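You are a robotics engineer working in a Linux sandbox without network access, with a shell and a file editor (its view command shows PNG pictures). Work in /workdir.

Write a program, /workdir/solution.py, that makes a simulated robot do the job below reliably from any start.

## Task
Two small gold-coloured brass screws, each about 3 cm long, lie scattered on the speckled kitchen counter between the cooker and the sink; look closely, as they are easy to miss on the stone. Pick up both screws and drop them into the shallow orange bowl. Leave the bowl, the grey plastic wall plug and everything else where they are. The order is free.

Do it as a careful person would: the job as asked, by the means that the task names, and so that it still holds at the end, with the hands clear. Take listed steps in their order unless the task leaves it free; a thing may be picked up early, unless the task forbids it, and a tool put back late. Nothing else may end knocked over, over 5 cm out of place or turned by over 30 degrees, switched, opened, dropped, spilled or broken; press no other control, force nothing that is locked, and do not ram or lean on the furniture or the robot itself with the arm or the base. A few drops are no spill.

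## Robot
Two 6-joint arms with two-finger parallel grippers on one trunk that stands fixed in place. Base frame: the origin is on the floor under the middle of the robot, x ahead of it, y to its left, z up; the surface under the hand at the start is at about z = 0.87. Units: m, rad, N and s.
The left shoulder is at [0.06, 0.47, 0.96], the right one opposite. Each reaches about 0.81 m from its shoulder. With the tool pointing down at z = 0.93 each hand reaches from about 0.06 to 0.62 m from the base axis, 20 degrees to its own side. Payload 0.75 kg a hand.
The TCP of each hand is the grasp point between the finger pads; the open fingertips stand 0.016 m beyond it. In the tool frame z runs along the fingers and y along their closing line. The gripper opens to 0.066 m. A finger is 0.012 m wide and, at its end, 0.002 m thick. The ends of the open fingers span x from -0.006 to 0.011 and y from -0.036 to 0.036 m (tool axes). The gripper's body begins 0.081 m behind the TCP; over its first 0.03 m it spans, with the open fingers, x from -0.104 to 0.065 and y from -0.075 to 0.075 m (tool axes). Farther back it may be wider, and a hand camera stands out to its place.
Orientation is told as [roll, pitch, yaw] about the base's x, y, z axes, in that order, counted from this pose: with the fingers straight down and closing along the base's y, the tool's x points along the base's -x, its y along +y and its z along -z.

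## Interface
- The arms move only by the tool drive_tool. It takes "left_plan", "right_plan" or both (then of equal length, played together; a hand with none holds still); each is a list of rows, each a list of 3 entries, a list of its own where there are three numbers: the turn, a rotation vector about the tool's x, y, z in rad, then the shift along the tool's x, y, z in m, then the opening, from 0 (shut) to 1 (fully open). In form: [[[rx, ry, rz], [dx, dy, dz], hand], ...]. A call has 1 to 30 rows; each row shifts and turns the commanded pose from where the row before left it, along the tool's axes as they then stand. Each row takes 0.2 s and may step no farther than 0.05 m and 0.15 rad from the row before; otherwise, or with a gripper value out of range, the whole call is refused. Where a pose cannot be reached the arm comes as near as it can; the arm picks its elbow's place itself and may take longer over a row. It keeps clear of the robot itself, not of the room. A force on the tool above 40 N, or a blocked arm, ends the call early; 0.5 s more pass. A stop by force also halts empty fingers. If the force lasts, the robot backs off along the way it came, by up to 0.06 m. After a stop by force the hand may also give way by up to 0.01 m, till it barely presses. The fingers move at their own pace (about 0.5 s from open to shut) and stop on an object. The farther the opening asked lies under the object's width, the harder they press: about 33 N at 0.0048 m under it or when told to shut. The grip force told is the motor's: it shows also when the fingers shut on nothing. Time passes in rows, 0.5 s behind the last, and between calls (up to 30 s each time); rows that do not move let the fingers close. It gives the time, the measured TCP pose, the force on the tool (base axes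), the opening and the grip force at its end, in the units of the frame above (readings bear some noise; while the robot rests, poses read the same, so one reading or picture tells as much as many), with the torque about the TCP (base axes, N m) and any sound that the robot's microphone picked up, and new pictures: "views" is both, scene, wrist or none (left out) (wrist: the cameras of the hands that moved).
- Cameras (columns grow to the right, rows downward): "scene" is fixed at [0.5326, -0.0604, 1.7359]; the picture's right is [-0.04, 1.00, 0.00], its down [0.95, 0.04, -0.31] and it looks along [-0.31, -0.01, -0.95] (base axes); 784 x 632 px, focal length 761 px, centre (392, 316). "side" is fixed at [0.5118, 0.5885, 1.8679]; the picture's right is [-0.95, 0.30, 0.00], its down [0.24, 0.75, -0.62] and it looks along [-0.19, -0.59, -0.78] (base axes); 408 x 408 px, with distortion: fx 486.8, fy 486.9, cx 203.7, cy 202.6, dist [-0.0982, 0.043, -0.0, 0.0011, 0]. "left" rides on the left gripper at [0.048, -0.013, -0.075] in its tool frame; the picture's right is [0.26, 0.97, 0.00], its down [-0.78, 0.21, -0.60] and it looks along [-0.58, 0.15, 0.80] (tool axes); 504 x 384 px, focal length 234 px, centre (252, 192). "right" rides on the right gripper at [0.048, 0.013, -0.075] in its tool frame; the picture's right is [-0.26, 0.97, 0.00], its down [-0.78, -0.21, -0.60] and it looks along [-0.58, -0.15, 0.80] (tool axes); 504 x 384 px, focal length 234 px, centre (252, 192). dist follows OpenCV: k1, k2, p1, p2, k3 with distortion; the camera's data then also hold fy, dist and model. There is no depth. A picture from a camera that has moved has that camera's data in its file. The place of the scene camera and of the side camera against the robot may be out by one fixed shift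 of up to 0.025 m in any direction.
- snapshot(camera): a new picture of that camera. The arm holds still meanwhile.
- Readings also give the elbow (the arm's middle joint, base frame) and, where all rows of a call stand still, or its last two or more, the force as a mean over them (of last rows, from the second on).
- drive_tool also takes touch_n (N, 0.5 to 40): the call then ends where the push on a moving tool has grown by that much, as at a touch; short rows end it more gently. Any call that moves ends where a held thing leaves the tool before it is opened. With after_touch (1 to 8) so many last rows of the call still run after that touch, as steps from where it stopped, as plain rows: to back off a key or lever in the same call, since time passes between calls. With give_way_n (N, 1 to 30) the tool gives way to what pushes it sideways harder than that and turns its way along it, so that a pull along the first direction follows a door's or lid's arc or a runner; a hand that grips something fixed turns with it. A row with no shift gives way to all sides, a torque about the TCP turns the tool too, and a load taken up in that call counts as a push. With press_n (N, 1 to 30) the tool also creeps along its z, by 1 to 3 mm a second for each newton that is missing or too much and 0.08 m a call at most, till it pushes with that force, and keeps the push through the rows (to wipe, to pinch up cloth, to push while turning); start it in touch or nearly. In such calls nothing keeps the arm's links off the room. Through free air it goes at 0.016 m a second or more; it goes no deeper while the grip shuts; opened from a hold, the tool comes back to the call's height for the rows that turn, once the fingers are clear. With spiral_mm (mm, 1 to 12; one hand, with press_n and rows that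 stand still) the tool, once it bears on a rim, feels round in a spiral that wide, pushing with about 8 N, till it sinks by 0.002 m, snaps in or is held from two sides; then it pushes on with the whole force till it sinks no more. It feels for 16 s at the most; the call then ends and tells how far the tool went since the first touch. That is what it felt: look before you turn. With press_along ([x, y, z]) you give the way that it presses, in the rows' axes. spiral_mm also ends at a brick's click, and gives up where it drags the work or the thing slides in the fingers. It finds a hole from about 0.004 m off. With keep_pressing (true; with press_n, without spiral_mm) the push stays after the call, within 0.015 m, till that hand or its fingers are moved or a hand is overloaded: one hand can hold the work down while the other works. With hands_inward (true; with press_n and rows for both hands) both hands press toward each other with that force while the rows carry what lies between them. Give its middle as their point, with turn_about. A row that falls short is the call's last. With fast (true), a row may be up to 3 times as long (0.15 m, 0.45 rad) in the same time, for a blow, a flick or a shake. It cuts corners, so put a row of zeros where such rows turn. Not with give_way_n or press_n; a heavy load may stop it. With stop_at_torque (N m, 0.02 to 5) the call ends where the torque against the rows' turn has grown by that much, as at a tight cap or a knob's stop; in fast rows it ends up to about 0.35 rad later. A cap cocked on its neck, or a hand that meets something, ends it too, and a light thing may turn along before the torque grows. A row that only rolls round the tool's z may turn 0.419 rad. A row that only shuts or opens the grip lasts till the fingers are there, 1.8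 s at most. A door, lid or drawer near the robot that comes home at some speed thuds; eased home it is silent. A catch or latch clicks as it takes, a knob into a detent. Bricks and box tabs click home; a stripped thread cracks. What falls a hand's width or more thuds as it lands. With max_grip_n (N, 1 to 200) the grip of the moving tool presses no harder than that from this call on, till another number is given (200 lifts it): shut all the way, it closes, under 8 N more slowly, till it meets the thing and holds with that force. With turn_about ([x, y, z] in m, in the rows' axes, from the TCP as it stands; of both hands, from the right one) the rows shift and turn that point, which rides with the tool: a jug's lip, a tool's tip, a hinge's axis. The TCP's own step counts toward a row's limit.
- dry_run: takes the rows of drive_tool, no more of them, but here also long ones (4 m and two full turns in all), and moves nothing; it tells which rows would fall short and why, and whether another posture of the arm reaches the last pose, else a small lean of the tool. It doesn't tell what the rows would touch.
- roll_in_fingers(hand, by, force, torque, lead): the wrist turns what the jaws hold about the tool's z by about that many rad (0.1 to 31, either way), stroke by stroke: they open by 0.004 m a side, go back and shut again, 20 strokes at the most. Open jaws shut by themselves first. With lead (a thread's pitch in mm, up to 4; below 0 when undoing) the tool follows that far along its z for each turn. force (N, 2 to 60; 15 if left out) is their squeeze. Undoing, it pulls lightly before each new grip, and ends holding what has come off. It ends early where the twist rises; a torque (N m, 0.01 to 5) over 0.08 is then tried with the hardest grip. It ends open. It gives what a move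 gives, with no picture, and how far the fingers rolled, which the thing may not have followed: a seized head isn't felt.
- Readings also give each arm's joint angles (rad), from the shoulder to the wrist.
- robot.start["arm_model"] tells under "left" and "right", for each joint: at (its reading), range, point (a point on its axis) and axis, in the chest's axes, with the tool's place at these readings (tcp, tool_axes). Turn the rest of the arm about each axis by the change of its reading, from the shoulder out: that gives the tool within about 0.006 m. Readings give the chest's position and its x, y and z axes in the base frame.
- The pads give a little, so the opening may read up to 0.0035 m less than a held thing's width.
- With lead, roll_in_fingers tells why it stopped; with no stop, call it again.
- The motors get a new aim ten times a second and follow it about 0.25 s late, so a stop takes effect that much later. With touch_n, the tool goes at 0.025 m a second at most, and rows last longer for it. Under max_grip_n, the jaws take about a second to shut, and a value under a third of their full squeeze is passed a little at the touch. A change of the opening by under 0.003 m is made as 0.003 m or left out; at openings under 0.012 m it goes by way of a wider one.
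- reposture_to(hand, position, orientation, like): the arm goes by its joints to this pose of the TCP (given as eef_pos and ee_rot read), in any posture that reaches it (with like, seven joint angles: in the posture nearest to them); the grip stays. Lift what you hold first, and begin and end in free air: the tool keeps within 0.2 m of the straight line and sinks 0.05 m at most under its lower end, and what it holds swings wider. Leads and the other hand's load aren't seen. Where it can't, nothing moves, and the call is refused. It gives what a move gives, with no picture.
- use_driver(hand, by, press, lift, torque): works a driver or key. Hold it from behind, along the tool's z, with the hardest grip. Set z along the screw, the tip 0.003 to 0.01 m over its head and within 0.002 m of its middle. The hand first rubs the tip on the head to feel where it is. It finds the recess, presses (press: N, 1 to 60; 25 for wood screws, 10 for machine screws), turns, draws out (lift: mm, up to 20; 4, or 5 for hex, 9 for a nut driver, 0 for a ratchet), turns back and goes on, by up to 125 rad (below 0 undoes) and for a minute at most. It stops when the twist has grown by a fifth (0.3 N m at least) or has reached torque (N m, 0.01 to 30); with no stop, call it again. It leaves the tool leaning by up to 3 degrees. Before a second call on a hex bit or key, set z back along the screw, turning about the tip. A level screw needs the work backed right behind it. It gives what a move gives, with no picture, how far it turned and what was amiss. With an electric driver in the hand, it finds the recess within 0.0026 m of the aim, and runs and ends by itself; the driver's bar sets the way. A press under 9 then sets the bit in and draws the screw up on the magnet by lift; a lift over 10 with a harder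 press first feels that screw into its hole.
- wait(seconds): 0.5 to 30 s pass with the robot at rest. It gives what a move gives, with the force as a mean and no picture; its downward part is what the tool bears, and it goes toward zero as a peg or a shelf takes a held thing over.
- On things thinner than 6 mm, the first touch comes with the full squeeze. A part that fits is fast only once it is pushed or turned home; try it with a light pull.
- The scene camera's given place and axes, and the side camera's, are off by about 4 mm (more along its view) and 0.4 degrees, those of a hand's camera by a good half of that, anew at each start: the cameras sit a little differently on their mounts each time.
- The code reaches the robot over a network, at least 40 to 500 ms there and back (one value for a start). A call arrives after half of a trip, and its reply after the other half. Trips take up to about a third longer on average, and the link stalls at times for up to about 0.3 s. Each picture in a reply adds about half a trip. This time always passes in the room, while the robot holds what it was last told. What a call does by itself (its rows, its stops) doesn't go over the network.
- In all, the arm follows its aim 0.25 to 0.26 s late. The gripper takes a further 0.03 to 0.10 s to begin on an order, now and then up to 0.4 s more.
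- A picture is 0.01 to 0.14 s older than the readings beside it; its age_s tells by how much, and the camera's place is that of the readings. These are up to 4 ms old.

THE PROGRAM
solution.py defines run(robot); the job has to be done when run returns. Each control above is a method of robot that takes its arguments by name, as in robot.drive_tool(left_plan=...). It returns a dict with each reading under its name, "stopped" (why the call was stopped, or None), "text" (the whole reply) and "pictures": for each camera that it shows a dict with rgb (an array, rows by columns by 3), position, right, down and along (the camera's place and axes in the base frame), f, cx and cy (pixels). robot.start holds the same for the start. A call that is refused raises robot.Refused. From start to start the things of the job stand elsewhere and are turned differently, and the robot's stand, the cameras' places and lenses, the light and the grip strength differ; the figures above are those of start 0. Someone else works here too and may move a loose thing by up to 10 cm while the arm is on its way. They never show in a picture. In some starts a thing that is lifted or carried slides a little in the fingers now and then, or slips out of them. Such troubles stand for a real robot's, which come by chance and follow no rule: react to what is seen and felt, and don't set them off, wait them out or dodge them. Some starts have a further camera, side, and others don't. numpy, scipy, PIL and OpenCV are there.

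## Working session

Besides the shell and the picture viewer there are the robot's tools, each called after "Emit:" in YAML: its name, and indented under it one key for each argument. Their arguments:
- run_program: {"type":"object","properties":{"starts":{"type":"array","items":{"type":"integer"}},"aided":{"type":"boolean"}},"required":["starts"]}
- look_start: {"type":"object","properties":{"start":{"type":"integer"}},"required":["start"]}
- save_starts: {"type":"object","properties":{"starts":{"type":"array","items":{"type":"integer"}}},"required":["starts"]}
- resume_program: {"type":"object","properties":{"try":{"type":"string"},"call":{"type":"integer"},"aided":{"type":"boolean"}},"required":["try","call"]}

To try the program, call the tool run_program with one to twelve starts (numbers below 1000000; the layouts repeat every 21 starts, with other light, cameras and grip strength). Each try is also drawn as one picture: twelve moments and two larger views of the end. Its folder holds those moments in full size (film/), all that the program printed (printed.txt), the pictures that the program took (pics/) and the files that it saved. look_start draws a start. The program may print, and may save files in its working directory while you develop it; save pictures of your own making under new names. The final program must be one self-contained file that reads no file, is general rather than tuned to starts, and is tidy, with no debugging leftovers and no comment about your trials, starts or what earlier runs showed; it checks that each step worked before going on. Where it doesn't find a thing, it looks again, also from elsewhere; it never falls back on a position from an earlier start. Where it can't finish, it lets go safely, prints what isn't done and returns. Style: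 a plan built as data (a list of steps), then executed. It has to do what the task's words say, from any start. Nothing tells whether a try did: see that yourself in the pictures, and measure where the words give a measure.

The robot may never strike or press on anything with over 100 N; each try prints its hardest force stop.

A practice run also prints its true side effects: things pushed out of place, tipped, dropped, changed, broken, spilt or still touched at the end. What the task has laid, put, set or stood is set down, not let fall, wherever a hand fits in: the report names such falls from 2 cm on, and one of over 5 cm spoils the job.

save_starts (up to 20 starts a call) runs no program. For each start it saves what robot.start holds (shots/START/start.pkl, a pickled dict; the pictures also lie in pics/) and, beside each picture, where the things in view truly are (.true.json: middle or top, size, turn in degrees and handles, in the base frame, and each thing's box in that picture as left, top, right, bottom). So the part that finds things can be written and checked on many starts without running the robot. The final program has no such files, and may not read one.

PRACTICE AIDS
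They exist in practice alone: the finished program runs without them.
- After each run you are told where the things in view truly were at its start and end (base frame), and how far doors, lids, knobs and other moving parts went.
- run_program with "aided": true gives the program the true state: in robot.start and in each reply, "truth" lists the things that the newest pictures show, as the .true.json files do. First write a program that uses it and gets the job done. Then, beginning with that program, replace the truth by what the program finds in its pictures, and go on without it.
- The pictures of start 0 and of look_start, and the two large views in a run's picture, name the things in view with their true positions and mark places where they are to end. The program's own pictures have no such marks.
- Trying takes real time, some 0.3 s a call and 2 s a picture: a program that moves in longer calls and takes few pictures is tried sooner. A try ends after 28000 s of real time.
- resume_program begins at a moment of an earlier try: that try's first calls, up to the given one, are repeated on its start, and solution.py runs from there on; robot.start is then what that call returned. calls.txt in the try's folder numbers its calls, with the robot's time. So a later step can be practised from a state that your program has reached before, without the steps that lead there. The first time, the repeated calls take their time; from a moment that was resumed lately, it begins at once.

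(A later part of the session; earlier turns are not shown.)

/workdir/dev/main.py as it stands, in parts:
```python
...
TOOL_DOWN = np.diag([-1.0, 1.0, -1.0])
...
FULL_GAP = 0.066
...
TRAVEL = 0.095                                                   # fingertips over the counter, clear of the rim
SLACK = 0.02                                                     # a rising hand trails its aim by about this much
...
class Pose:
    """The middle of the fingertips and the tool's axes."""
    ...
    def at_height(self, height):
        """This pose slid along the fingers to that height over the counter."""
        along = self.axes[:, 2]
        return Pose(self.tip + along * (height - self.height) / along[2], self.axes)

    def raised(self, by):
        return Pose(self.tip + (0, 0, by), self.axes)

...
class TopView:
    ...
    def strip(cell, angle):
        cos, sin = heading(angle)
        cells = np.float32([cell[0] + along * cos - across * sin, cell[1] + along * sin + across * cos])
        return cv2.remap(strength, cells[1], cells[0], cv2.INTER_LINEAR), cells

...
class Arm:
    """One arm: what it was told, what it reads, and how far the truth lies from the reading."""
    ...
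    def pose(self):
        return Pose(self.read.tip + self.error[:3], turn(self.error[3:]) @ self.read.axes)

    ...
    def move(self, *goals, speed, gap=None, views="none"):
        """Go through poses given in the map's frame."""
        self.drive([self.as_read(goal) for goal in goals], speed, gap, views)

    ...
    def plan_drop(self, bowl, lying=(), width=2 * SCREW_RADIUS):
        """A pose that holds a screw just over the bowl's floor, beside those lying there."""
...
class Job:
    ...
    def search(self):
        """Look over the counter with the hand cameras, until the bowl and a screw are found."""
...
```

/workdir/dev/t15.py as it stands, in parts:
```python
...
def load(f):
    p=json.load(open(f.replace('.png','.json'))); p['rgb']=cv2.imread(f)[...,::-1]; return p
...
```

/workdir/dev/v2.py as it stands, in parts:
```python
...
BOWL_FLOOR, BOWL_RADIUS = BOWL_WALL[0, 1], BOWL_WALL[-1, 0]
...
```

Emit:
run_program:
  starts: [100,101,102,105,108,110]

```text
start 100: the program ran to its end; ended at 200 s after 97 calls; force stops 1, the hardest at 40 N; side effects: none; picture: runs/017_start100/film.png
truly, at the start (base frame, m): wood screw middle [0.317, 0.02, 0.873], turned 87.0 degrees; bowl middle [0.484, -0.071, 0.896], turned 105.0 degrees; wood screw middle [0.336, -0.185, 0.873], turned 19.0 degrees; wall plug middle [0.46, -0.228, 0.873], turned -30.0 degrees
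truly, at the end (base frame, m): wood screw middle [0.429, -0.046, 0.878], turned 127.0 degrees; bowl middle [0.419, -0.039, 0.896], turned 105.0 degrees; wood screw middle [0.405, -0.038, 0.878], turned 39.0 degrees; milk jug middle [0.633, 0.451, 0.94], turned -110.0 degrees; wall plug middle [0.46, -0.228, 0.873], turned -30.0 degrees; back right burner knob middle [0.264, 0.47, 0.735], turned to 0.0 degrees (shut 0.0, open 160.0); front right burner knob middle [0.264, 0.37, 0.735], turned to 0.0 degrees (shut 0.0, open 160.0); back left burner knob middle [0.264, 0.57, 0.735], turned to 0.0 degrees (shut 0.0, open 160.0)
truly, parts that move: back right burner knob turns from 0 (shut) to 160 (open) degrees: 0 at the start, 0 to 0 on the way, 0 at the end; back left burner knob turns from 0 (shut) to 160 (open) degrees: 0 at the start, 0 to 0 on the way, 0 at the end; front right burner knob turns from 0 (shut) to 160 (open) degrees: 0 at the start, 0 to 0 on the way, 0 at the end; pot cupboard door turns from 0 (shut) to 95 (open) degrees: 0 at the start, 0 to 0 on the way, 0 at the end; left sink cupboard door turns from 0 (shut) to 95 (open) degrees: 0 at the start, 0 to 0 on the way, 0 at the end
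TEST let go at [ 0.368 -0.147  0.967] from bowl 0.138
  that failed: the screw has left the fingers
TEST far arm cost 26.2
  that failed: the fingers did not close on the screw
TEST far arm cost 1.1
TEST far arm cost 29.2
  that failed: the left arm was stopped: stopped in row 6 (left hand): the force on the tool passed its limit at 40 N (the readings are from after the stop); the commanded pose is now the measured one
Done: both screws are in the bowl.

start 101: the program ran to its end; ended at 199 s after 94 calls; force stops 0; side effects: none; picture: runs/017_start101/film.png
truly, at the start (base frame, m): wood screw middle [0.286, 0.089, 0.873], turned -145.0 degrees; bowl middle [0.41, 0.105, 0.896], turned 63.0 degrees; wood screw middle [0.281, 0.031, 0.873], turned -155.0 degrees; wall plug middle [0.416, -0.16, 0.873], turned -30.0 degrees; front right burner knob middle [0.264, 0.37, 0.735], turned to 0.0 degrees (shut 0.0, open 160.0)
truly, at the end (base frame, m): wood screw middle [0.433, 0.111, 0.878], turned -27.0 degrees; bowl middle [0.41, 0.105, 0.896], turned 63.0 degrees; wood screw middle [0.397, 0.117, 0.878], turned -26.0 degrees; milk jug middle [0.633, 0.451, 0.94], turned -110.0 degrees; back right burner knob middle [0.264, 0.47, 0.735], turned to 0.0 degrees (shut 0.0, open 160.0); wall plug middle [0.416, -0.16, 0.873], turned -30.0 degrees; back left burner knob middle [0.264, 0.57, 0.735], turned to 0.0 degrees (shut 0.0, open 160.0); front right burner knob middle [0.264, 0.37, 0.735], turned to 0.0 degrees (shut 0.0, open 160.0); sponge middle [0.5, -0.46, 0.729]
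truly, parts that move: front right burner knob turns from 0 (shut) to 160 (open) degrees: 0 at the start, 0 to 0 on the way, 0 at the end; back right burner knob turns from 0 (shut) to 160 (open) degrees: 0 at the start, 0 to 0 on the way, 0 at the end; back left burner knob turns from 0 (shut) to 160 (open) degrees: 0 at the start, 0 to 0 on the way, 0 at the end; pot cupboard door turns from 0 (shut) to 95 (open) degrees: 0 at the start, 0 to 0 on the way, 0 at the end
TEST let go at [0.294 0.1   0.973] from bowl 0.104
  that failed: the screw has left the fingers
TEST far arm cost 2.9
TEST far arm cost 10.8
  that failed: the fingers did not close on the screw
TEST far arm cost 12.7
Done: both screws are in the bowl.

start 102: the program ran to its end; ended at 223 s after 95 calls; force stops 1, the hardest at 40 N; side effects: none; picture: runs/017_start102/film.png
truly, at the start (base frame, m): wood screw middle [0.319, 0.097, 0.873], turned -64.0 degrees; bowl middle [0.549, 0.096, 0.896], turned 14.0 degrees; wood screw middle [0.308, 0.008, 0.873], turned 5.0 degrees; wall plug middle [0.46, -0.069, 0.873], turned -30.0 degrees; front right burner knob middle [0.264, 0.37, 0.735], turned to 0.0 degrees (shut 0.0, open 160.0)
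truly, at the end (base frame, m): 
truly, parts that move: front right burner knob turns from 0 (shut) to 160 (open) degrees: 0 at the start, 0 to 0 on the way, 0 at the end; back right burner knob turns from 0 (shut) to 160 (open) degrees: 0 at the start, 0 to 0 on the way, 0 at the end; back left burner knob turns from 0 (shut) to 160 (open) degrees: 0 at the start, 0 to 0 on the way, 0 at the end; pot cupboard door turns from 0 (shut) to 95 (open) degrees: 0 at the start, 0 to 0 on the way, 0 at the end
TEST let go at [0.368 0.048 0.952] from bowl 0.193
  that failed: the screw has left the fingers
TEST far arm cost 22.1
  that failed: the bowl is no longer under the hand
  that failed: the bowl is no longer under the hand
  that failed: the right arm was stopped: stopped in row 4 (right hand): the force on the tool passed its limit at 40 N (the readings are from after the stop); the commanded pose is now the measured one
TEST far arm cost 19.4
  that failed: the bowl is no longer under the hand
  that failed: the bowl is no longer under the hand
  that failed: the bowl is no longer under the hand
  that failed: the right hand does not get to its resting place
  that failed: the right hand does not get to its resting place
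  that failed: the right hand does not get to its resting place
  that failed: the right hand does not get to its resting place
  that failed: the right hand does not get to its resting place
  that failed: the right hand does not get to its resting place
  that failed: the right hand does not get to its resting place
  that failed: the right hand does not get to its resting place
  that failed: the right hand does not get to its resting place
  that failed: the right hand does not get to its resting place
  that failed: the right hand does not get to its resting place
  that failed: the right hand does not get to its resting place
Could not move the hands out of the view: the right hand does not get to its resting place
Not done: 0 of 2 screws are known to be in the bowl; too many tries failed.

start 105: the program ran to its end; ended at 309 s after 133 calls; force stops 0; side effects: none; picture: runs/017_start105/film.png
truly, at the start (base frame, m): wood screw middle [0.329, -0.055, 0.873], turned -113.0 degrees; bowl middle [0.463, -0.044, 0.896], turned 13.0 degrees; wood screw middle [0.319, -0.104, 0.873], turned -19.0 degrees; wall plug middle [0.46, -0.22, 0.873], turned -30.0 degrees
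truly, at the end (base frame, m): wood screw middle [0.449, -0.006, 0.873], turned 162.0 degrees; bowl middle [0.512, 0.039, 0.896], turned 12.0 degrees; wood screw middle [0.507, 0.053, 0.878], turned -41.0 degrees; wall plug middle [0.46, -0.22, 0.873], turned -30.0 degrees; back right burner knob middle [0.264, 0.47, 0.735], turned to 0.0 degrees (shut 0.0, open 160.0); front right burner knob middle [0.264, 0.37, 0.735], turned to 0.0 degrees (shut 0.0, open 160.0)
truly, parts that move: back right burner knob turns from 0 (shut) to 160 (open) degrees: 0 at the start, 0 to 0 on the way, 0 at the end; back left burner knob turns from 0 (shut) to 160 (open) degrees: 0 at the start, 0 to 0 on the way, 0 at the end; front right burner knob turns from 0 (shut) to 160 (open) degrees: 0 at the start, 0 to 0 on the way, 0 at the end; tap spout turns from -75 (shut) to 0 (open) degrees: 0 at the start, 0 to 0 on the way, 0 at the end; hot tap turns from 0 (shut) to 90 (open) degrees: 0 at the start, 0 to 0 on the way, 0 at the end
TEST let go at [0.425 0.008 0.966] from bowl 0.086
  that failed: the screw has left the fingers
TEST far arm cost 17.4
  that failed: the fingers did not close on the screw
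TEST far arm cost 3.1
TEST far arm cost 22.9
  that failed: the fingers did not close on the screw
TEST far arm cost 47.4
  that failed: the hand does not get over the screw
TEST far arm cost 152.1
  that failed: the screw is not where it was
TEST far arm cost 28.5
  that failed: the fingers cannot get at the screw
Not done: 1 of 2 screws are known to be in the bowl; no further screw is in sight and reach.

start 108: the program ran to its end; ended at 224 s after 111 calls; force stops 0; side effects: none; picture: runs/017_start108/film.png
truly, at the start (base frame, m): wood screw middle [0.348, 0.071, 0.873], turned -7.0 degrees; bowl middle [0.479, -0.034, 0.896], turned 87.0 degrees; wood screw middle [0.34, -0.134, 0.873], turned 139.0 degrees; wall plug middle [0.46, -0.219, 0.873], turned -30.0 degrees
truly, at the end (base frame, m): wood screw middle [0.526, -0.046, 0.878], turned -132.0 degrees; bowl middle [0.531, -0.022, 0.896], turned 87.0 degrees; wood screw middle [0.535, -0.01, 0.878], turned -132.0 degrees; wall plug middle [0.46, -0.219, 0.873], turned -30.0 degrees; front right burner knob middle [0.264, 0.37, 0.735], turned to 0.0 degrees (shut 0.0, open 160.0)
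truly, parts that move: back right burner knob turns from 0 (shut) to 160 (open) degrees: 0 at the start, 0 to 0 on the way, 0 at the end; front right burner knob turns from 0 (shut) to 160 (open) degrees: 0 at the start, 0 to 0 on the way, 0 at the end; back left burner knob turns from 0 (shut) to 160 (open) degrees: 0 at the start, 0 to 0 on the way, 0 at the end; pot cupboard door turns from 0 (shut) to 95 (open) degrees: 0 at the start, 0 to 0 on the way, 0 at the end
TEST let go at [ 0.435 -0.001  0.949] from bowl 0.102
  that failed: the screw has left the fingers
TEST far arm cost 11.8
TEST far arm cost 9.8
  that failed: the left arm was stopped: stopped in row 13 (left hand): the held thing left the tool; the commanded pose is now the measured one
TEST far arm cost 10.6
  that failed: the fingers did not close on the screw
TEST far arm cost 10.5
Done: both screws are in the bowl.

start 110: the program ran to its end; ended at 187 s after 93 calls; force stops 0; side effects: orange tub was pushed out of place; picture: runs/017_start110/film.png
truly, at the start (base frame, m): wood screw middle [0.308, 0.2, 0.873], turned 158.0 degrees; bowl middle [0.578, 0.082, 0.896], turned -168.0 degrees; wood screw middle [0.299, 0.061, 0.873], turned -29.0 degrees; wall plug middle [0.46, -0.01, 0.873], turned -30.0 degrees; milk jug middle [0.633, 0.451, 0.94], turned -110.0 degrees; front right burner knob middle [0.264, 0.37, 0.735], turned to 0.0 degrees (shut 0.0, open 160.0); back right burner knob middle [0.264, 0.47, 0.735], turned to 0.0 degrees (shut 0.0, open 160.0)
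truly, at the end (base frame, m): wood screw middle [0.649, 0.091, 0.878], turned 54.0 degrees; bowl middle [0.646, 0.083, 0.896], turned -169.0 degrees; wood screw middle [0.27, 0.015, 0.873], turned 143.0 degrees; wall plug middle [0.46, -0.01, 0.873], turned -30.0 degrees; milk jug middle [0.633, 0.451, 0.94], turned -110.0 degrees; back right burner knob middle [0.264, 0.47, 0.735], turned to 0.0 degrees (shut 0.0, open 160.0); front right burner knob middle [0.264, 0.37, 0.735], turned to 0.0 degrees (shut 0.0, open 160.0)
truly, parts that move: front right burner knob turns from 0 (shut) to 160 (open) degrees: 0 at the start, 0 to 0 on the way, 0 at the end; back right burner knob turns from 0 (shut) to 160 (open) degrees: 0 at the start, 0 to 0 on the way, 0 at the end; back left burner knob turns from 0 (shut) to 160 (open) degrees: 0 at the start, 0 to 0 on the way, 0 at the end; pot cupboard door turns from 0 (shut) to 95 (open) degrees: 0 at the start, 0 to 0 on the way, 0 at the end
TEST let go at [0.393 0.181 0.975] from bowl 0.214
  that failed: the screw has left the fingers
TEST far arm cost 57.1
TEST far arm cost 25.5
  that failed: the bowl is no longer under the hand
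  that failed: the bowl is no longer under the hand
  that failed: the hand cannot reach into the bowl
  that failed: the right hand does not get to its resting place
  that failed: the right hand does not get to its resting place
  that failed: the right hand does not get to its resting place
  that failed: the right hand does not get to its resting place
  that failed: the right hand does not get to its resting place
  that failed: the right hand does not get to its resting place
  that failed: the right hand does not get to its resting place
  that failed: the right hand does not get to its resting place
  that failed: the right hand does not get to its resting place
  that failed: the right hand does not get to its resting place
  that failed: the right hand does not get to its resting place
  that failed: the right hand does not get to its resting place
  that failed: the right hand does not get to its resting place
  that failed: the right hand does not get to its resting place
  that failed: the right hand does not get to its resting place
Could not move the hands out of the view: the right hand does not get to its resting place
Not done: 1 of 2 screws are known to be in the bowl; too many tries failed.
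```

```bash
cd /workdir && grep -v -E "^\s+(bars|in bowl)" runs/017_start110/dev.txt | cut -c1-250 | awk '/== carry/{c++} c>=2' | head -64
```

```text
    == carry it over the bowl
    reg 101/101 [10.6  5.1  1. ] [-0.1 -0.7 -1. ]
    bowl [0.5867 0.0884] sectors 36 out 0.00
    drop 20.68 [0.565 0.081 0.916] [ 47. -48.  -0.]
    t142.9 right at [0.3919 0.0687 0.9549] lag [-135.9   26.7  -10.1] [-27.1  18.9  14.2] F [-4.4, -8.0, 0.1] w 0.0062 g7.8 None []
    reg 250/250 [9.9 4.9 0.2] [-0.2 -0.7 -1.5]
    bowl [0.5867 0.0884] sectors 36 out 0.00
    == lower it into the bowl
    t145.1 right at [0.3962 0.0794 0.9049] lag [-158.1    9.3  -25.2] [-27.4  19.1  14.3] F [-12.2, -18.2, -0.3] w 0.0062 g8.1 None []
    t149.2 right at [0.5494 0.1237 0.8754] lag [-173.7   51.6  -66. ] [-25.9  17.7  15.1] F [-17.8, -17.1, 12.9] w 0.0056 g6.3 None []
    reg 39/39 [5.3 5.2 0. ] [ 0.2 -0.2 -0.6]
    bowl [0.622  0.0877] sectors 31 out 0.00
    == FAILED the bowl is no longer under the hand
    == carry it over the bowl
    reg 40/40 [5.3 5.2 0. ] [ 0.2 -0.2 -0.6]
    bowl [0.622  0.0877] sectors 31 out 0.00
    drop 35.0 [0.593 0.074 0.927] [ 45. -54.   0.]
    t154.2 right at [0.4165 0.07   0.9444] lag [-139.5   32.3  -20.6] [-27.4  19.5  14.3] F [-16.0, -23.4, -4.7] w 0.0056 g6.8 None []
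    reg 221/221 [9.5 5.  0.3] [-0.2 -0.6 -1.3]
    bowl [0.6222 0.0875] sectors 36 out 0.00
    == lower it into the bowl
    t156.2 right at [0.4265 0.0806 0.9068] lag [-152.8   19.7  -34.3] [-27.6  19.1  14. ] F [-16.4, -24.6, -1.9] w 0.0056 g6.1 None []
    t160.4 right at [0.5838 0.1168 0.8762] lag [-162.    62.1  -85.3] [-26.6  18.5  14.9] F [-17.1, -18.8, 4.8] w 0.0056 g6.4 None []
    reg 15/15 [ 5.4  6.1 -0.4] [ 0.3 -0.3 -0.5]
    bowl [0.6539 0.0891] sectors 32 out 0.00
    == FAILED the bowl is no longer under the hand
    == carry it over the bowl
    reg 16/16 [ 5.4  6.2 -0.4] [ 0.3 -0.3 -0.5]
    bowl [0.6539 0.0891] sectors 32 out 0.00
    drop 463.78 [0.624 0.077 0.897] [ 43. -54.  -0.]
    == FAILED the hand cannot reach into the bowl
    == lay the screw back on the counter
    t165.3 right at [0.3718 0.0595 0.9678] lag [-120.5   36.   -17.2] [-28.6  20.1  13.9] F [15.3, 24.9, 1.6] w 0.0056 g6.9 None []
    t167.4 right at [0.2856 0.0484 1.0109] lag [-27.3 -24.6 136.3] [-9.2  6.9  6.2] F [-4.7, -12.5, -2.8] w 0.0056 g6.5 None []
    t169.8 right at [0.2862 0.0486 1.007 ] lag [-26.7 -24.5 132.4] [-9.6  7.   6.2] F [-1.7, -6.3, -3.8] w 0.0157 g0.0 None ['heard: thud']
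    == move the hands out of the view
    t172.1 right at [ 0.3266 -0.198   1.1689] lag [ 26.6 272.1  38.9] [-3.   4.5 36.1] F [6.7, 7.8, 0.2] w 0.0661 g0.0 None []
    == FAILED the right hand does not get to its resting place
    == move the hands out of the view
    t173.1 right at [ 0.3265 -0.1994  1.1709] lag [ 26.5 270.7  40.9] [-2.9  4.2 36. ] F [12.5, 14.1, 10.5] w 0.0661 g0.0 None []
    == FAILED the right hand does not get to its resting place
    == move the hands out of the view
    t174.1 right at [ 0.3264 -0.1995  1.171 ] lag [ 26.4 270.6  41. ] [-2.9  4.2 36. ] F [11.8, 13.5, 10.5] w 0.0661 g0.0 None []
    == FAILED the right hand does not get to its resting place
    == move the hands out of the view
    t175.1 right at [ 0.3264 -0.1996  1.1712] lag [ 26.4 270.5  41.2] [-2.8  4.1 36. ] F [11.6, 12.4, 10.3] w 0.0661 g0.0 None []
    == FAILED the right hand does not get to its resting place
    == move the hands out of the view
    t176.1 right at [ 0.3263 -0.1997  1.1713] lag [ 26.3 270.4  41.3] [-2.8  4.1 36. ] F [10.4, 12.5, 9.8] w 0.0661 g0.1 None []
    == FAILED the right hand does not get to its resting place
    == move the hands out of the view
    t177.1 right at [ 0.3263 -0.1998  1.1714] lag [ 26.3 270.3  41.4] [-2.8  4.1 36. ] F [10.3, 10.5, 8.8] w 0.0661 g0.0 None []
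    == FAILED the right hand does not get to its resting place
    == move the hands out of the view
    t178.1 right at [ 0.3264 -0.1999  1.1716] lag [ 26.4 270.2  41.6] [-2.8  4.1 36. ] F [9.3, 11.0, 8.4] w 0.0661 g0.0 None []
    == FAILED the right hand does not get to its resting place
    == move the hands out of the view
    t179.1 right at [ 0.3263 -0.2     1.1717] lag [ 26.3 270.1  41.7] [-2.8  4.1 35.9] F [10.1, 10.7, 8.0] w 0.0661 g0.1 None []
    == FAILED the right hand does not get to its resting place
    == move the hands out of the view
    t180.1 right at [ 0.3263 -0.2001  1.1718] lag [ 26.3 270.   41.8] [-2.8  4.1 35.9] F [8.9, 10.2, 7.5] w 0.0661 g0.0 None []
    == FAILED the right hand does not get to its resting place
    == move the hands out of the view
    t181.1 right at [ 0.3262 -0.2002  1.1719] lag [ 26.2 269.9  41.9] [-2.7  4.  35.9] F [9.1, 10.1, 7.7] w 0.0661 g0.0 None []
```

View /workdir/runs/017_start110/film.png

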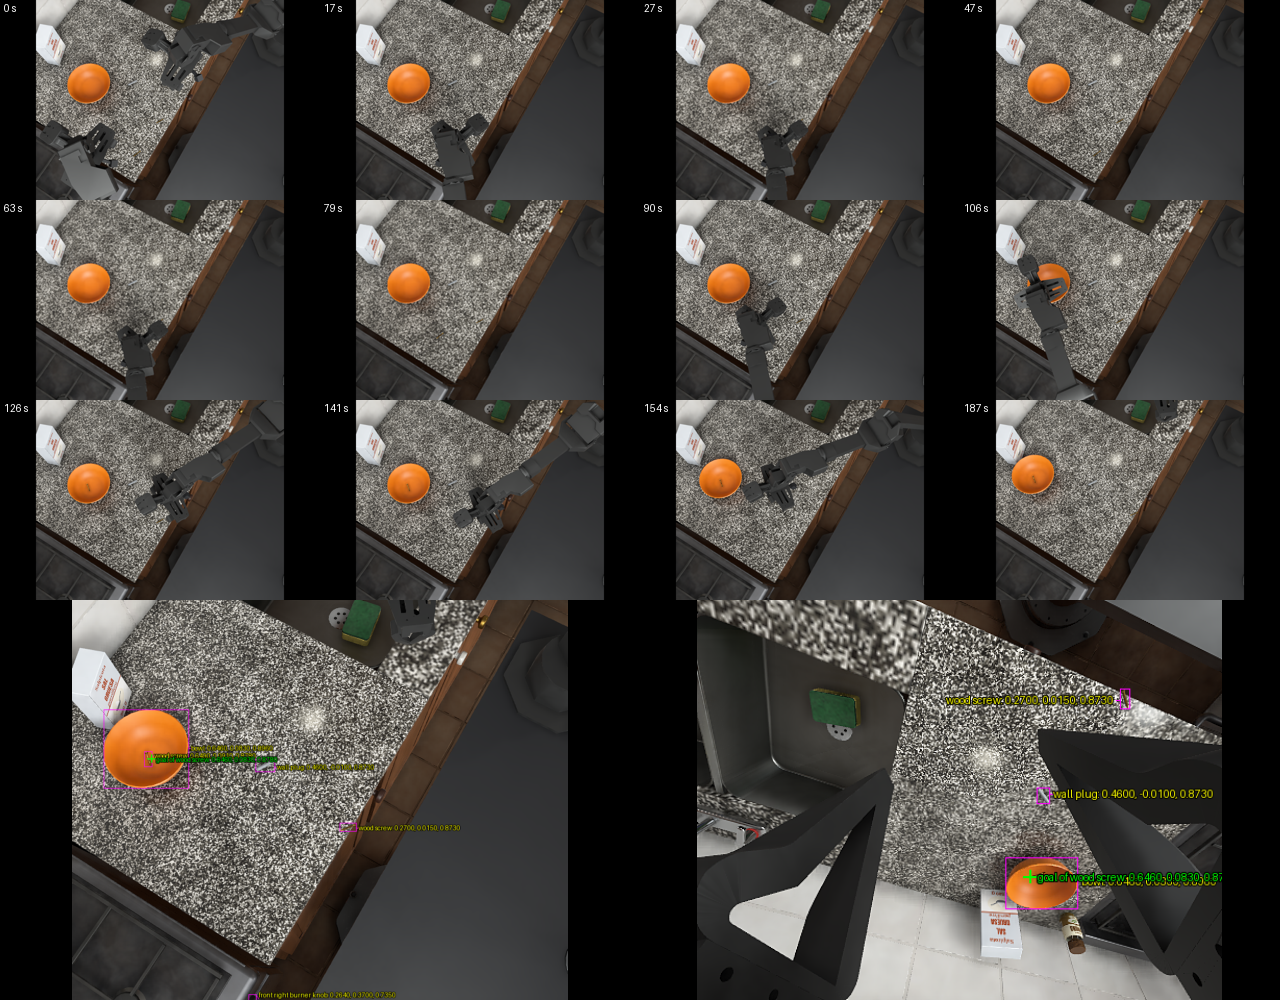

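```bash
cd /workdir && ls runs/017_start110; sed -n 60,80p runs/017_start110/calls.txt | cut -c1-400; grep -v -E "^\s+(bars|in bowl|bowl)" runs/017_start110/dev.txt | cut -c1-200 | awk '/TEST far/{c++} c>=2' | head -32
```

```text
calls.txt
dev.txt
film
film.png
pics
printed.txt
solution.py
60 128.4 s drive_tool
61 131.0 s drive_tool
62 132.9 s drive_tool
63 133.9 s drive_tool
64 134.9 s drive_tool
65 135.9 s drive_tool
66 136.8 s drive_tool
67 138.8 s drive_tool
68 140.6 s drive_tool
69 142.9 s drive_tool
70 145.1 s drive_tool
71 149.2 s drive_tool
72 154.2 s drive_tool
73 156.2 s drive_tool
74 160.4 s drive_tool
75 165.3 s drive_tool
76 167.4 s drive_tool
77 169.8 s drive_tool
78 172.1 s drive_tool
79 173.1 s drive_tool
80 174.1 s drive_tool
    == TEST far
    == hover over the screw
    cost 0.65 0.022 [ 61. -16.   0.]
    t126.0 right at [0.3017 0.0462 0.9683] lag [ 2.8 -1.3  3.3] [ 0.6 -0.3 -0.5] F [-9.1, -20.3, -5.6] w 0.0661 g0.1 None []
    reg 317/318 [10.7  4.9  0.6] [-0.1 -0.7 -1.1]
    cost 0.49 0.022 [ 61. -16.   0.]
    == line the fingers up with it
    t128.4 right at [0.3094 0.0622 0.9186] lag [2.6 0.  8.6] [ 0.5 -0.4 -0.2] F [2.6, 2.5, 5.6] w 0.0451 g0.1 None []
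    reg 195/196 [10.6  5.   0.8] [-0.1 -0.7 -1. ]
    t131.0 right at [0.3093 0.0674 0.8896] lag [2.2 0.4 6.3] [ 0.4 -0.2 -0.1] F [-8.6, -20.2, -2.3] w 0.021 g0.1 None []
    reg 117/117 [10.4  5.   1.1] [-0.1 -0.7 -0.9]
    miss -1.5 -0.6 -0.0 h 20.0 / 1.7
    == touch the counter
    t132.9 right at [0.3106 0.0706 0.8764] lag [-0. -2.  6.] [-0.1  0.  -0. ] F [-8.6, -19.5, 0.5] w 0.021 g0.1 None []
    t133.9 right at [0.311  0.0718 0.8738] lag [ 0.4 -0.9  6.4] [-0.  -0.1 -0. ] F [-7.0, -14.1, 1.3] w 0.021 g0.1 None []
    t134.9 right at [0.3118 0.0737 0.8734] lag [1.1 1.  9. ] [ 0.5 -0.2  0. ] F [-0.1, 0.1, 7.4] w 0.021 g0.1 None []
    t135.9 right at [0.3121 0.0742 0.8734] lag [ 1.5  1.6 12. ] [ 0.6 -0.3  0. ] F [0.2, 0.2, 10.8] w 0.021 g0.1 None []
    t136.8 right at [0.312  0.0741 0.8734] lag [1.3 1.5 7. ] [ 0.5 -0.3  0. ] F [-8.1, -13.5, 1.1] w 0.021 g0.0 None []
    miss 1.0 -1.3 -0.2 h 3.4 / 1.7
    == pinch the screw
    t138.8 right at [0.3128 0.0738 0.8735] lag [2.1 1.2 7.1] [ 0.5 -0.3 -0.1] F [-3.0, -5.7, 4.1] w 0.0056 g20.6 None []
    == lift it
    t140.6 right at [0.3107 0.0676 0.8919] lag [  0.2  -2.  -18.1] [-1.7  0.6  0. ] F [8.8, 17.7, -2.2] w 0.0062 g7.8 None []
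    == carry it over the bowl
    reg 101/101 [10.6  5.1  1. ] [-0.1 -0.7 -1. ]
    drop 20.68 [0.565 0.081 0.916] [ 47. -48.  -0.]
    t142.9 right at [0.3919 0.0687 0.9549] lag [-135.9   26.7  -10.1] [-27.1  18.9  14.2] F [-4.4, -8.0, 0.1] w 0.0062 g7.8 None []
    reg 250/250 [9.9 4.9 0.2] [-0.2 -0.7 -1.5]
    == lower it into the bowl
    t145.1 right at [0.3962 0.0794 0.9049] lag [-158.1    9.3  -25.2] [-27.4  19.1  14.3] F [-12.2, -18.2, -0.3] w 0.0062 g8.1 None []
    t149.2 right at [0.5494 0.1237 0.8754] lag [-173.7   51.6  -66. ] [-25.9  17.7  15.1] F [-17.8, -17.1, 12.9] w 0.0056 g6.3 None []
    reg 39/39 [5.3 5.2 0. ] [ 0.2 -0.2 -0.6]
```

```bash
cd /workdir && python - <<'EOF'
import pickle,numpy as np
s=pickle.load(open('shots/0/start.pkl','rb'))
print([k for k in s])
print(s['text'][:600])
for side in('left','right'):
    m=s['arm_model'][side]
    for k in m: print(side,k,np.round(m[k],3).tolist())
EOF
python - <<'EOF'
import re,glob,numpy as np
def nums(t): return np.array(t.replace(',',' ').split(),float)
rows=[]
for d in sorted(glob.glob('/workdir/runs/0*')):
    try: L=open(d+'/dev.txt').read().splitlines()
    except FileNotFoundError: continue
    step=None; worst=(0,0,'')
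    for l in L:
        l=l.strip()
        if l.startswith('=='): step=l[3:]
        m=re.search(r'lag \[(.*?)\] \[(.*?)\]',l)
        if m:
            a,b=np.linalg.norm(nums(m[1])),np.linalg.norm(nums(m[2]))
            if a>worst[0]: worst=(a,b,step)
    rows.append((round(worst[0]),round(worst[1],1),worst[2],d[14:]))
for r in sorted(rows,reverse=True)[:14]: print(r)
EOF
```

```text
['stopped', 'text', 'time', 'left_eef_pos', 'left_ee_rot', 'left_wrist_force', 'left_ft_torque', 'left_width', 'left_grasp_force', 'left_joint angles', 'left_elbow', 'right_eef_pos', 'right_ee_rot', 'right_wrist_force', 'right_ft_torque', 'right_width', 'right_grasp_force', 'right_joint angles', 'right_elbow', 'chest position', 'chest axes', 'pictures', 'arm_model']
time: 0.0
left_eef_pos: [0.2866, 0.0481, 1.1067]
left_ee_rot: [0.012, 0.005, -0.002]
left_wrist_force: [-0.4, 2.1, -1.2]
left_ft_torque: [-0.07, 0.01, 0.0]
left_width: 0.066
left_grasp_force: 0.1
left_joint angles: [1.079, 0.548, 0.0, 0.606, 0.0, 2.002, 1.075]
left_elbow: [0.1582, 0.287, 1.185]
right_eef_pos: [0.3029, -0.1835, 1.1085]
right_ee_rot: [-0.007, 0.008, 0.002]
right_wrist_force: [-0.1, 0.3, 0.3]
right_ft_torque: [-0.01, -0.01, -0.01]
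right_width: 0.066
right_grasp_force: 0.1
right_joint angles: [0.866, 0.077, 0.0, 1.314, 0.003, 1.761, 0.864]
right_elbow: [0.113, -0.407, 1.2551]
ches
left at [1.078, 0.548, 0.0, 0.606, -0.0, 2.001, 1.076]
left range [[-3.054, 3.054], [-1.815, 1.222], [0.0, 0.0], [0.035, 3.107], [-3.054, 3.054], [-1.833, 2.199], [-3.054, 3.054]]
left point [[0.06, 0.47, -0.048], [0.06, 0.47, 0.0], [0.06, 0.47, 0.0], [0.158, 0.287, 0.225], [0.245, 0.126, 0.306], [0.288, 0.046, 0.346], [0.287, 0.047, 0.242]]
left axis [[0.0, 0.0, -1.0], [0.881, 0.473, 0.0], [0.0, 0.0, 0.0], [0.881, 0.473, 0.0], [-0.433, 0.806, -0.405], [0.881, 0.473, 0.0], [0.006, -0.012, 1.0]]
(424, np.float64(148.2), 'move the hands out of the view', '017_start102')
(276, np.float64(36.5), 'move the hands out of the view', '017_start110')
(45, np.float64(38.1), 'carry it over the bowl', '017_start108')
(28, np.float64(2.6), 'let it go', '017_start100')
(27, np.float64(2.9), 'let it go', '016_start104')
(26, np.float64(2.8), 'let it go', '012_start29')
(26, np.float64(2.5), 'let it go', '007_start8')
(25, np.float64(2.8), 'let it go', '014_start105')
(25, np.float64(2.6), 'lift it', '008_start13')
(25, np.float64(2.4), 'move the hands out of the view', '009_start30')
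(25, np.float64(2.4), 'let it go', '008_start15')
(25, np.float64(2.4), 'carry it over the bowl', '014_start109')
(25, np.float64(2.3), 'let it go', '007_start16')
(24, np.float64(2.8), 'let it go', '007_start15')Traceback (most recent call last):
  File "<stdin>", line 7, in <module>
    return _wrapfunc(a, 'round', decimals=decimals, out=out)
    return _wrapit(obj, method, *args, **kwds)
    result = getattr(arr, method)(*args, **kwds)
numpy._core._exceptions._UFuncOutputCastingError: Cannot cast ufunc 'multiply' output from dtype('float64') to dtype('bool') with casting rule 'same_kind'
```

```bash
cd /workdir && cat dev/main.py > solution.py && cat >> solution.py <<'EOF'


def run(robot):
    arms = [Arm(robot, s) for s in ("left", "right")]
    for a in arms: a.move(a.rest, speed=0.18, gap=FULL_GAP)
    arm = arms[1]
    arm.error = np.array([0.0106, 0.0051, 0.001, *np.radians([-0.1, -0.7, -1.0])])
    ax = lambda *d: Rotation.from_euler("ZYX", d, degrees=True).as_matrix() @ TOOL_DOWN
    p = Pose(np.array([0.3107, 0.0696, 0.91]), ax(61, -16, 0))
    arm.move(p.at_height(TRAVEL), p, speed=0.15, gap=0.0)
    bowl = np.array([0.5867, 0.0884])
    up = arm.pose.at_height(TRAVEL); way = bowl - up.tip[:2]
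    free = max(1 - (BOWL_RADIUS + 0.07) / np.linalg.norm(way), 0)
    route = [arm.pose.raised(SLACK), Pose(up.tip + np.append(free * way, 0.01), up.axes)]
    drop = arm.plan_drop(bowl)[0]
    orig = robot.drive_tool
    class Spy:
        start = robot.start
        def drive_tool(self, **k):
            try:
                d = robot.dry_run(right_plan=k["right_plan"])
                print("DRY", {x: y for x, y in d.items() if x != "pictures"})
            except Exception as e: print("dry failed", e)
            r = orig(**k)
            print(len(k["right_plan"]), "rows", r["stopped"], list(r)); print(r["text"])
            return r
    arm.robot = Spy()
    arm.move(*route, drop.at_height(TRAVEL), speed=0.12)
    print(arm.lag)
EOF
```

```text
(no output)
```

Emit:
run_program:
  starts: [110]

```text
start 110: the program ran to its end; ended at 12 s after 5 calls; force stops 0; side effects: none; picture: runs/018_start110/film.png
truly, at the start (base frame, m): wood screw middle [0.308, 0.2, 0.873], turned 158.0 degrees; bowl middle [0.578, 0.082, 0.896], turned -168.0 degrees; wood screw middle [0.299, 0.061, 0.873], turned -29.0 degrees; wall plug middle [0.46, -0.01, 0.873], turned -30.0 degrees; milk jug middle [0.633, 0.451, 0.94], turned -110.0 degrees; front right burner knob middle [0.264, 0.37, 0.735], turned to 0.0 degrees (shut 0.0, open 160.0); back right burner knob middle [0.264, 0.47, 0.735], turned to 0.0 degrees (shut 0.0, open 160.0)
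truly, at the end (base frame, m): wood screw middle [0.308, 0.2, 0.873], turned 158.0 degrees; bowl middle [0.578, 0.082, 0.896], turned -168.0 degrees; wood screw middle [0.299, 0.061, 0.873], turned -29.0 degrees; wall plug middle [0.46, -0.01, 0.873], turned -30.0 degrees; salt box middle [0.77, 0.04, 0.94], turned -70.0 degrees; milk jug middle [0.633, 0.451, 0.94], turned -110.0 degrees; front right burner knob middle [0.264, 0.37, 0.735], turned to 0.0 degrees (shut 0.0, open 160.0); back right burner knob middle [0.264, 0.47, 0.735], turned to 0.0 degrees (shut 0.0, open 160.0); back left burner knob middle [0.264, 0.57, 0.735], turned to 0.0 degrees (shut 0.0, open 160.0); spice jar middle [0.77, 0.245, 0.915], turned -90.0 degrees
truly, parts that move: front right burner knob turns from 0 (shut) to 160 (open) degrees: 0 at the start, 0 to 0 on the way, 0 at the end; back right burner knob turns from 0 (shut) to 160 (open) degrees: 0 at the start, 0 to 0 on the way, 0 at the end; back left burner knob turns from 0 (shut) to 160 (open) degrees: 0 at the start, 0 to 0 on the way, 0 at the end
DRY {'stopped': None, 'text': 'right hand would fall short: row 6, 7, 8 (row 6: the arm is stretched; short by 0.007 m and 0.0 rad; another posture of the arm reaches the last pose)', 'right hand would fall short': 'row 6, 7, 8 (row 6: the arm is stretched; short by 0.007 m and 0.0 rad; another posture of the arm reaches the last pose)'}
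16 rows None ['stopped', 'text', 'time', 'left_eef_pos', 'left_ee_rot', 'left_wrist_force', 'left_ft_torque', 'left_width', 'left_grasp_force', 'left_joint angles', 'left_elbow', 'right_eef_pos', 'right_ee_rot', 'right_wrist_force', 'right_ft_torque', 'right_width', 'right_grasp_force', 'right_joint angles', 'right_elbow', 'right hand out of reach, approached as far as the arm can', "right joints allow a turn about the tool's z of", 'chest position', 'chest axes', 'pictures']
time: 12.3
left_eef_pos: [0.3031, 0.4712, 1.1429]
left_ee_rot: [-0.005, 0.005, 0.0]
left_wrist_force: [7.9, -0.8, 2.6]
left_ft_torque: [0.07, -0.22, 0.03]
left_width: 0.0661
left_grasp_force: 0.0
left_joint angles: [-0.009, -0.344, 0.0, 1.644, 0.005, 1.847, -0.009]
left_elbow: [0.015, 0.47, 1.2629]
right_eef_pos: [0.3831, 0.063, 0.9812]
right_ee_rot: [0.01, -0.29, 1.075]
right_wrist_force: [-7.6, -12.7, -2.5]
right_ft_torque: [0.23, -0.25, -0.05]
right_width: 0.0006
right_grasp_force: 0.0
right_joint angles: [1.018, 0.97, 0.0, 0.288, 0.026, 1.595, -0.056]
right_elbow: [0.208, -0.2308, 1.0801]
right hand out of reach, approached as far as the arm can: row 6 (row 6: the arm is stretched; short by 0.004 m and 0.0 rad)
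right joints allow a turn about the tool's z of: [2.967, -2.967]
chest position: [0.0001, -0.0001, 0.9601]
chest axes: [[1.0, 0.0, 0.0], [0.0, 1.0, 0.0], [0.0, 0.0, 1.0]]
[-0.13293092  0.02859587  0.00129696]
```

```bash
cd /workdir && for r in 100 101 105 108; do echo "## $r"; grep -v -E "^\s+(bars|in bowl|bowl|reg)" runs/017_start$r/dev.txt | cut -c1-170 | awk '/== hover/{buf=""} {buf=buf"\n"$0} /FAILED the fingers did not/{print buf}' | grep -v "==" | sed -E 's/ None \[\]//; s/^ +//' | grep -E "^(cost|miss|t)" | tail -22 | awk '/^cost/{c=$0; next} {if(c){print c; c=""}; print}' | tail -12; done
```

```text
## 100
t102.8 left at [ 0.3551 -0.1431  0.8896] lag [-3.5 -1.   2.1] [ 0.1  0.1 -0.1] F [-10.5, 25.6, -1.3] w 0.0211 g0.1
miss -1.7 2.2 0.1 h 19.7 / 7.8
t104.3 left at [ 0.3599 -0.1452  0.8885] lag [-2.7 -0.3  2.6] [ 0.3 -0.  -0.5] F [-12.5, 32.4, -1.7] w 0.0211 g0.0
miss -0.2 -0.7 0.1 h 18.6 / 7.8
t106.1 left at [ 0.3652 -0.1515  0.8829] lag [-2.5 -0.7  2.6] [ 0.2 -0.1 -0.1] F [-14.0, 34.0, -2.1] w 0.0211 g0.1
t107.1 left at [ 0.3657 -0.152   0.8798] lag [-2.  -1.3  2.5] [ 0.4  0.  -0.1] F [-12.0, 29.2, -0.6] w 0.0211 g0.0
t108.1 left at [ 0.3666 -0.153   0.8798] lag [-1.1 -2.3  5.6] [-0.  -0.2 -0.2] F [-2.9, 6.6, 2.4] w 0.0211 g0.1
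t109.1 left at [ 0.3668 -0.1536  0.8801] lag [-0.9 -2.8  8.8] [-0.2 -0.2 -0.3] F [1.9, -5.0, 4.7] w 0.0211 g0.0
t110.1 left at [ 0.3666 -0.152   0.8778] lag [-1.1 -1.2  1.5] [ 0.2 -0.1 -0.1] F [-8.2, 22.2, -1.0] w 0.0211 g0.0
miss 0.9 -1.2 -0.3 h 7.8 / 7.8
t112.0 left at [ 0.3663 -0.1522  0.8778] lag [-1.3 -1.4  1.5] [ 0.1  0.1 -0.1] F [-7.2, 17.3, -0.7] w 0.0 g0.1
t114.4 left at [ 0.3667 -0.1518  0.878 ] lag [-1.  -1.   1.7] [ 0.3  0.  -0.1] F [-3.1, 8.6, -1.8] w 0.0218 g0.0
## 101
t137.4 right at [0.2866 0.0968 0.8915] lag [ 0.2 -0.5  4.7] [ 0.2 -0.5  0.1] F [-9.5, -27.5, -3.5] w 0.021 g0.1
miss -0.5 -0.3 -0.4 h 21.0 / 4.9
t139.3 right at [0.2906 0.1013 0.8808] lag [-0.5  0.1  5.6] [-0.  -0.5  0.3] F [-8.5, -23.7, -1.7] w 0.021 g0.1
t140.4 right at [0.291  0.1023 0.8805] lag [-0.2  1.   8.3] [ 0.2 -0.6  0.2] F [-3.2, -6.0, 3.7] w 0.021 g0.0
t141.4 right at [0.2913 0.1029 0.8774] lag [0.1 1.6 8.2] [ 0.2 -0.6  0.2] F [-3.5, -5.2, 4.5] w 0.021 g0.2
t142.4 right at [0.2918 0.1037 0.8761] lag [0.6 2.5 9.9] [ 0.5 -0.6  0.2] F [2.1, 5.1, 6.2] w 0.021 g0.0
t143.4 right at [0.2918 0.1037 0.875 ] lag [ 0.6  2.5 11.8] [ 0.5 -0.7  0.2] F [3.0, 15.0, 12.3] w 0.021 g0.3
t144.6 right at [0.2919 0.1039 0.875 ] lag [ 0.8  2.6 14.8] [ 0.6 -0.7  0.2] F [4.7, 18.7, 16.0] w 0.0214 g0.8
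t145.6 right at [0.2917 0.1037 0.875 ] lag [0.6 2.4 9.8] [ 0.6 -0.7  0.2] F [-2.6, -8.3, 4.3] w 0.021 g0.3
miss 2.0 2.0 -0.1 h 5.0 / 4.9
t147.6 right at [0.2922 0.1036 0.8763] lag [ 1.1  2.4 11.1] [ 0.8 -0.7  0.1] F [1.7, 5.3, 7.6] w 0.0 g16.1
t149.7 right at [0.2922 0.1034 0.8775] lag [ 1.1  2.2 12.3] [ 0.8 -0.7  0.1] F [0.7, 3.2, 0.5] w 0.0221 g0.0
## 105
t179.6 left at [0.4002 0.0034 0.9157] lag [-1.9 -0.9  5.7] [-0.2 -0.2 -0.1] F [-4.6, 10.2, 2.0] w 0.0393 g0.1
t182.3 left at [0.4166 0.0081 0.8904] lag [-0.9 -1.7  4.1] [-0.2 -0.1 -0.2] F [-12.3, 25.7, -2.0] w 0.0152 g0.1
miss -0.7 0.5 0.8 h 20.7 / 7.0
t184.4 left at [0.4259 0.0123 0.8846] lag [-1.5 -1.4  6.7] [-0.6 -0.2  0. ] F [-2.6, 4.3, 3.5] w 0.0152 g0.1
t185.5 left at [0.4267 0.0113 0.882 ] lag [-0.7 -2.3  7.1] [-0.8 -0.3 -0. ] F [2.3, -6.1, 6.2] w 0.0152 g0.0
t186.6 left at [0.4266 0.0114 0.8799] lag [-0.8 -2.3  8. ] [-0.8 -0.3 -0. ] F [2.3, -5.6, 5.8] w 0.0152 g0.2
t187.6 left at [0.4271 0.0113 0.8773] lag [-0.3 -2.4  8.4] [-0.7 -0.3  0.1] F [1.5, -6.1, 6.9] w 0.0152 g0.1
t188.7 left at [0.4271 0.0112 0.8774] lag [-0.2 -2.5 11.5] [-0.7 -0.5  0. ] F [1.2, -7.6, 10.9] w 0.0155 g0.3
t189.8 left at [0.4272 0.0111 0.8774] lag [-0.2 -2.6  6.5] [-0.5 -0.7 -0.2] F [-7.8, 12.4, 4.1] w 0.0155 g0.4
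miss -0.5 1.1 -0.3 h 7.4 / 7.0
t191.7 left at [0.4278 0.0114 0.8762] lag [ 0.5 -2.3  5.3] [-0.4 -0.6 -0.2] F [-4.1, 6.5, 1.6] w 0.0 g10.3
t193.8 left at [0.4286 0.0115 0.8777] lag [ 1.3 -2.2  6.8] [-0.4 -0.9 -0.2] F [6.8, -12.1, 1.3] w 0.0158 g0.0
## 108
t161.8 left at [ 0.4247 -0.0025  0.919 ] lag [ 2.2 -0.8  9. ] [-0.6 -0.9 -0.1] F [-0.8, -0.1, 4.8] w 0.0445 g0.2
t163.8 left at [ 0.4271 -0.0039  0.8925] lag [ 0.  -1.8  9.4] [-0.5 -0.9 -0.2] F [-2.2, 3.6, 4.7] w 0.0216 g0.1
miss 1.3 0.8 -0.6 h 23.3 / 4.9
t165.8 left at [ 0.4355 -0.0021  0.8774] lag [0.2 0.4 6.9] [ 0.  -0.7 -0.1] F [-12.1, 18.6, 1.1] w 0.0216 g0.1
t166.8 left at [ 0.4362 -0.0033  0.8763] lag [ 0.8 -0.7  8.9] [-0.2 -0.8 -0.2] F [-4.4, 5.9, 3.6] w 0.0216 g0.0
t167.8 left at [ 0.4369 -0.0048  0.8753] lag [ 1.5 -2.2 10.9] [-0.6 -1.  -0.3] F [1.5, -2.7, 6.2] w 0.0216 g0.0
t168.8 left at [ 0.4375 -0.005   0.8732] lag [ 2.1 -2.5 11.8] [-0.7 -0.9 -0.3] F [0.5, -2.8, 8.8] w 0.0216 g0.0
t169.7 left at [ 0.4377 -0.0051  0.8732] lag [ 2.4 -2.6 14.8] [-0.7 -1.  -0.4] F [3.9, -11.7, 13.4] w 0.0221 g1.2
t170.7 left at [ 0.4375 -0.005   0.8732] lag [ 2.2 -2.5  9.8] [-0.6 -1.1 -0.4] F [-5.9, 6.9, 3.0] w 0.0216 g0.3
miss -0.1 -1.5 0.2 h 3.2 / 4.9
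t172.7 left at [ 0.4388 -0.0052  0.8745] lag [ 3.4 -2.7 11.1] [-0.9 -1.2 -0.4] F [5.3, -9.3, 9.2] w 0.0 g5.4
t174.3 left at [ 0.4386 -0.0042  0.8732] lag [ 3.3 -1.7  9.8] [-0.7 -1.2 -0.4] F [2.5, -4.8, 7.3] w 0.0218 g0.0
```

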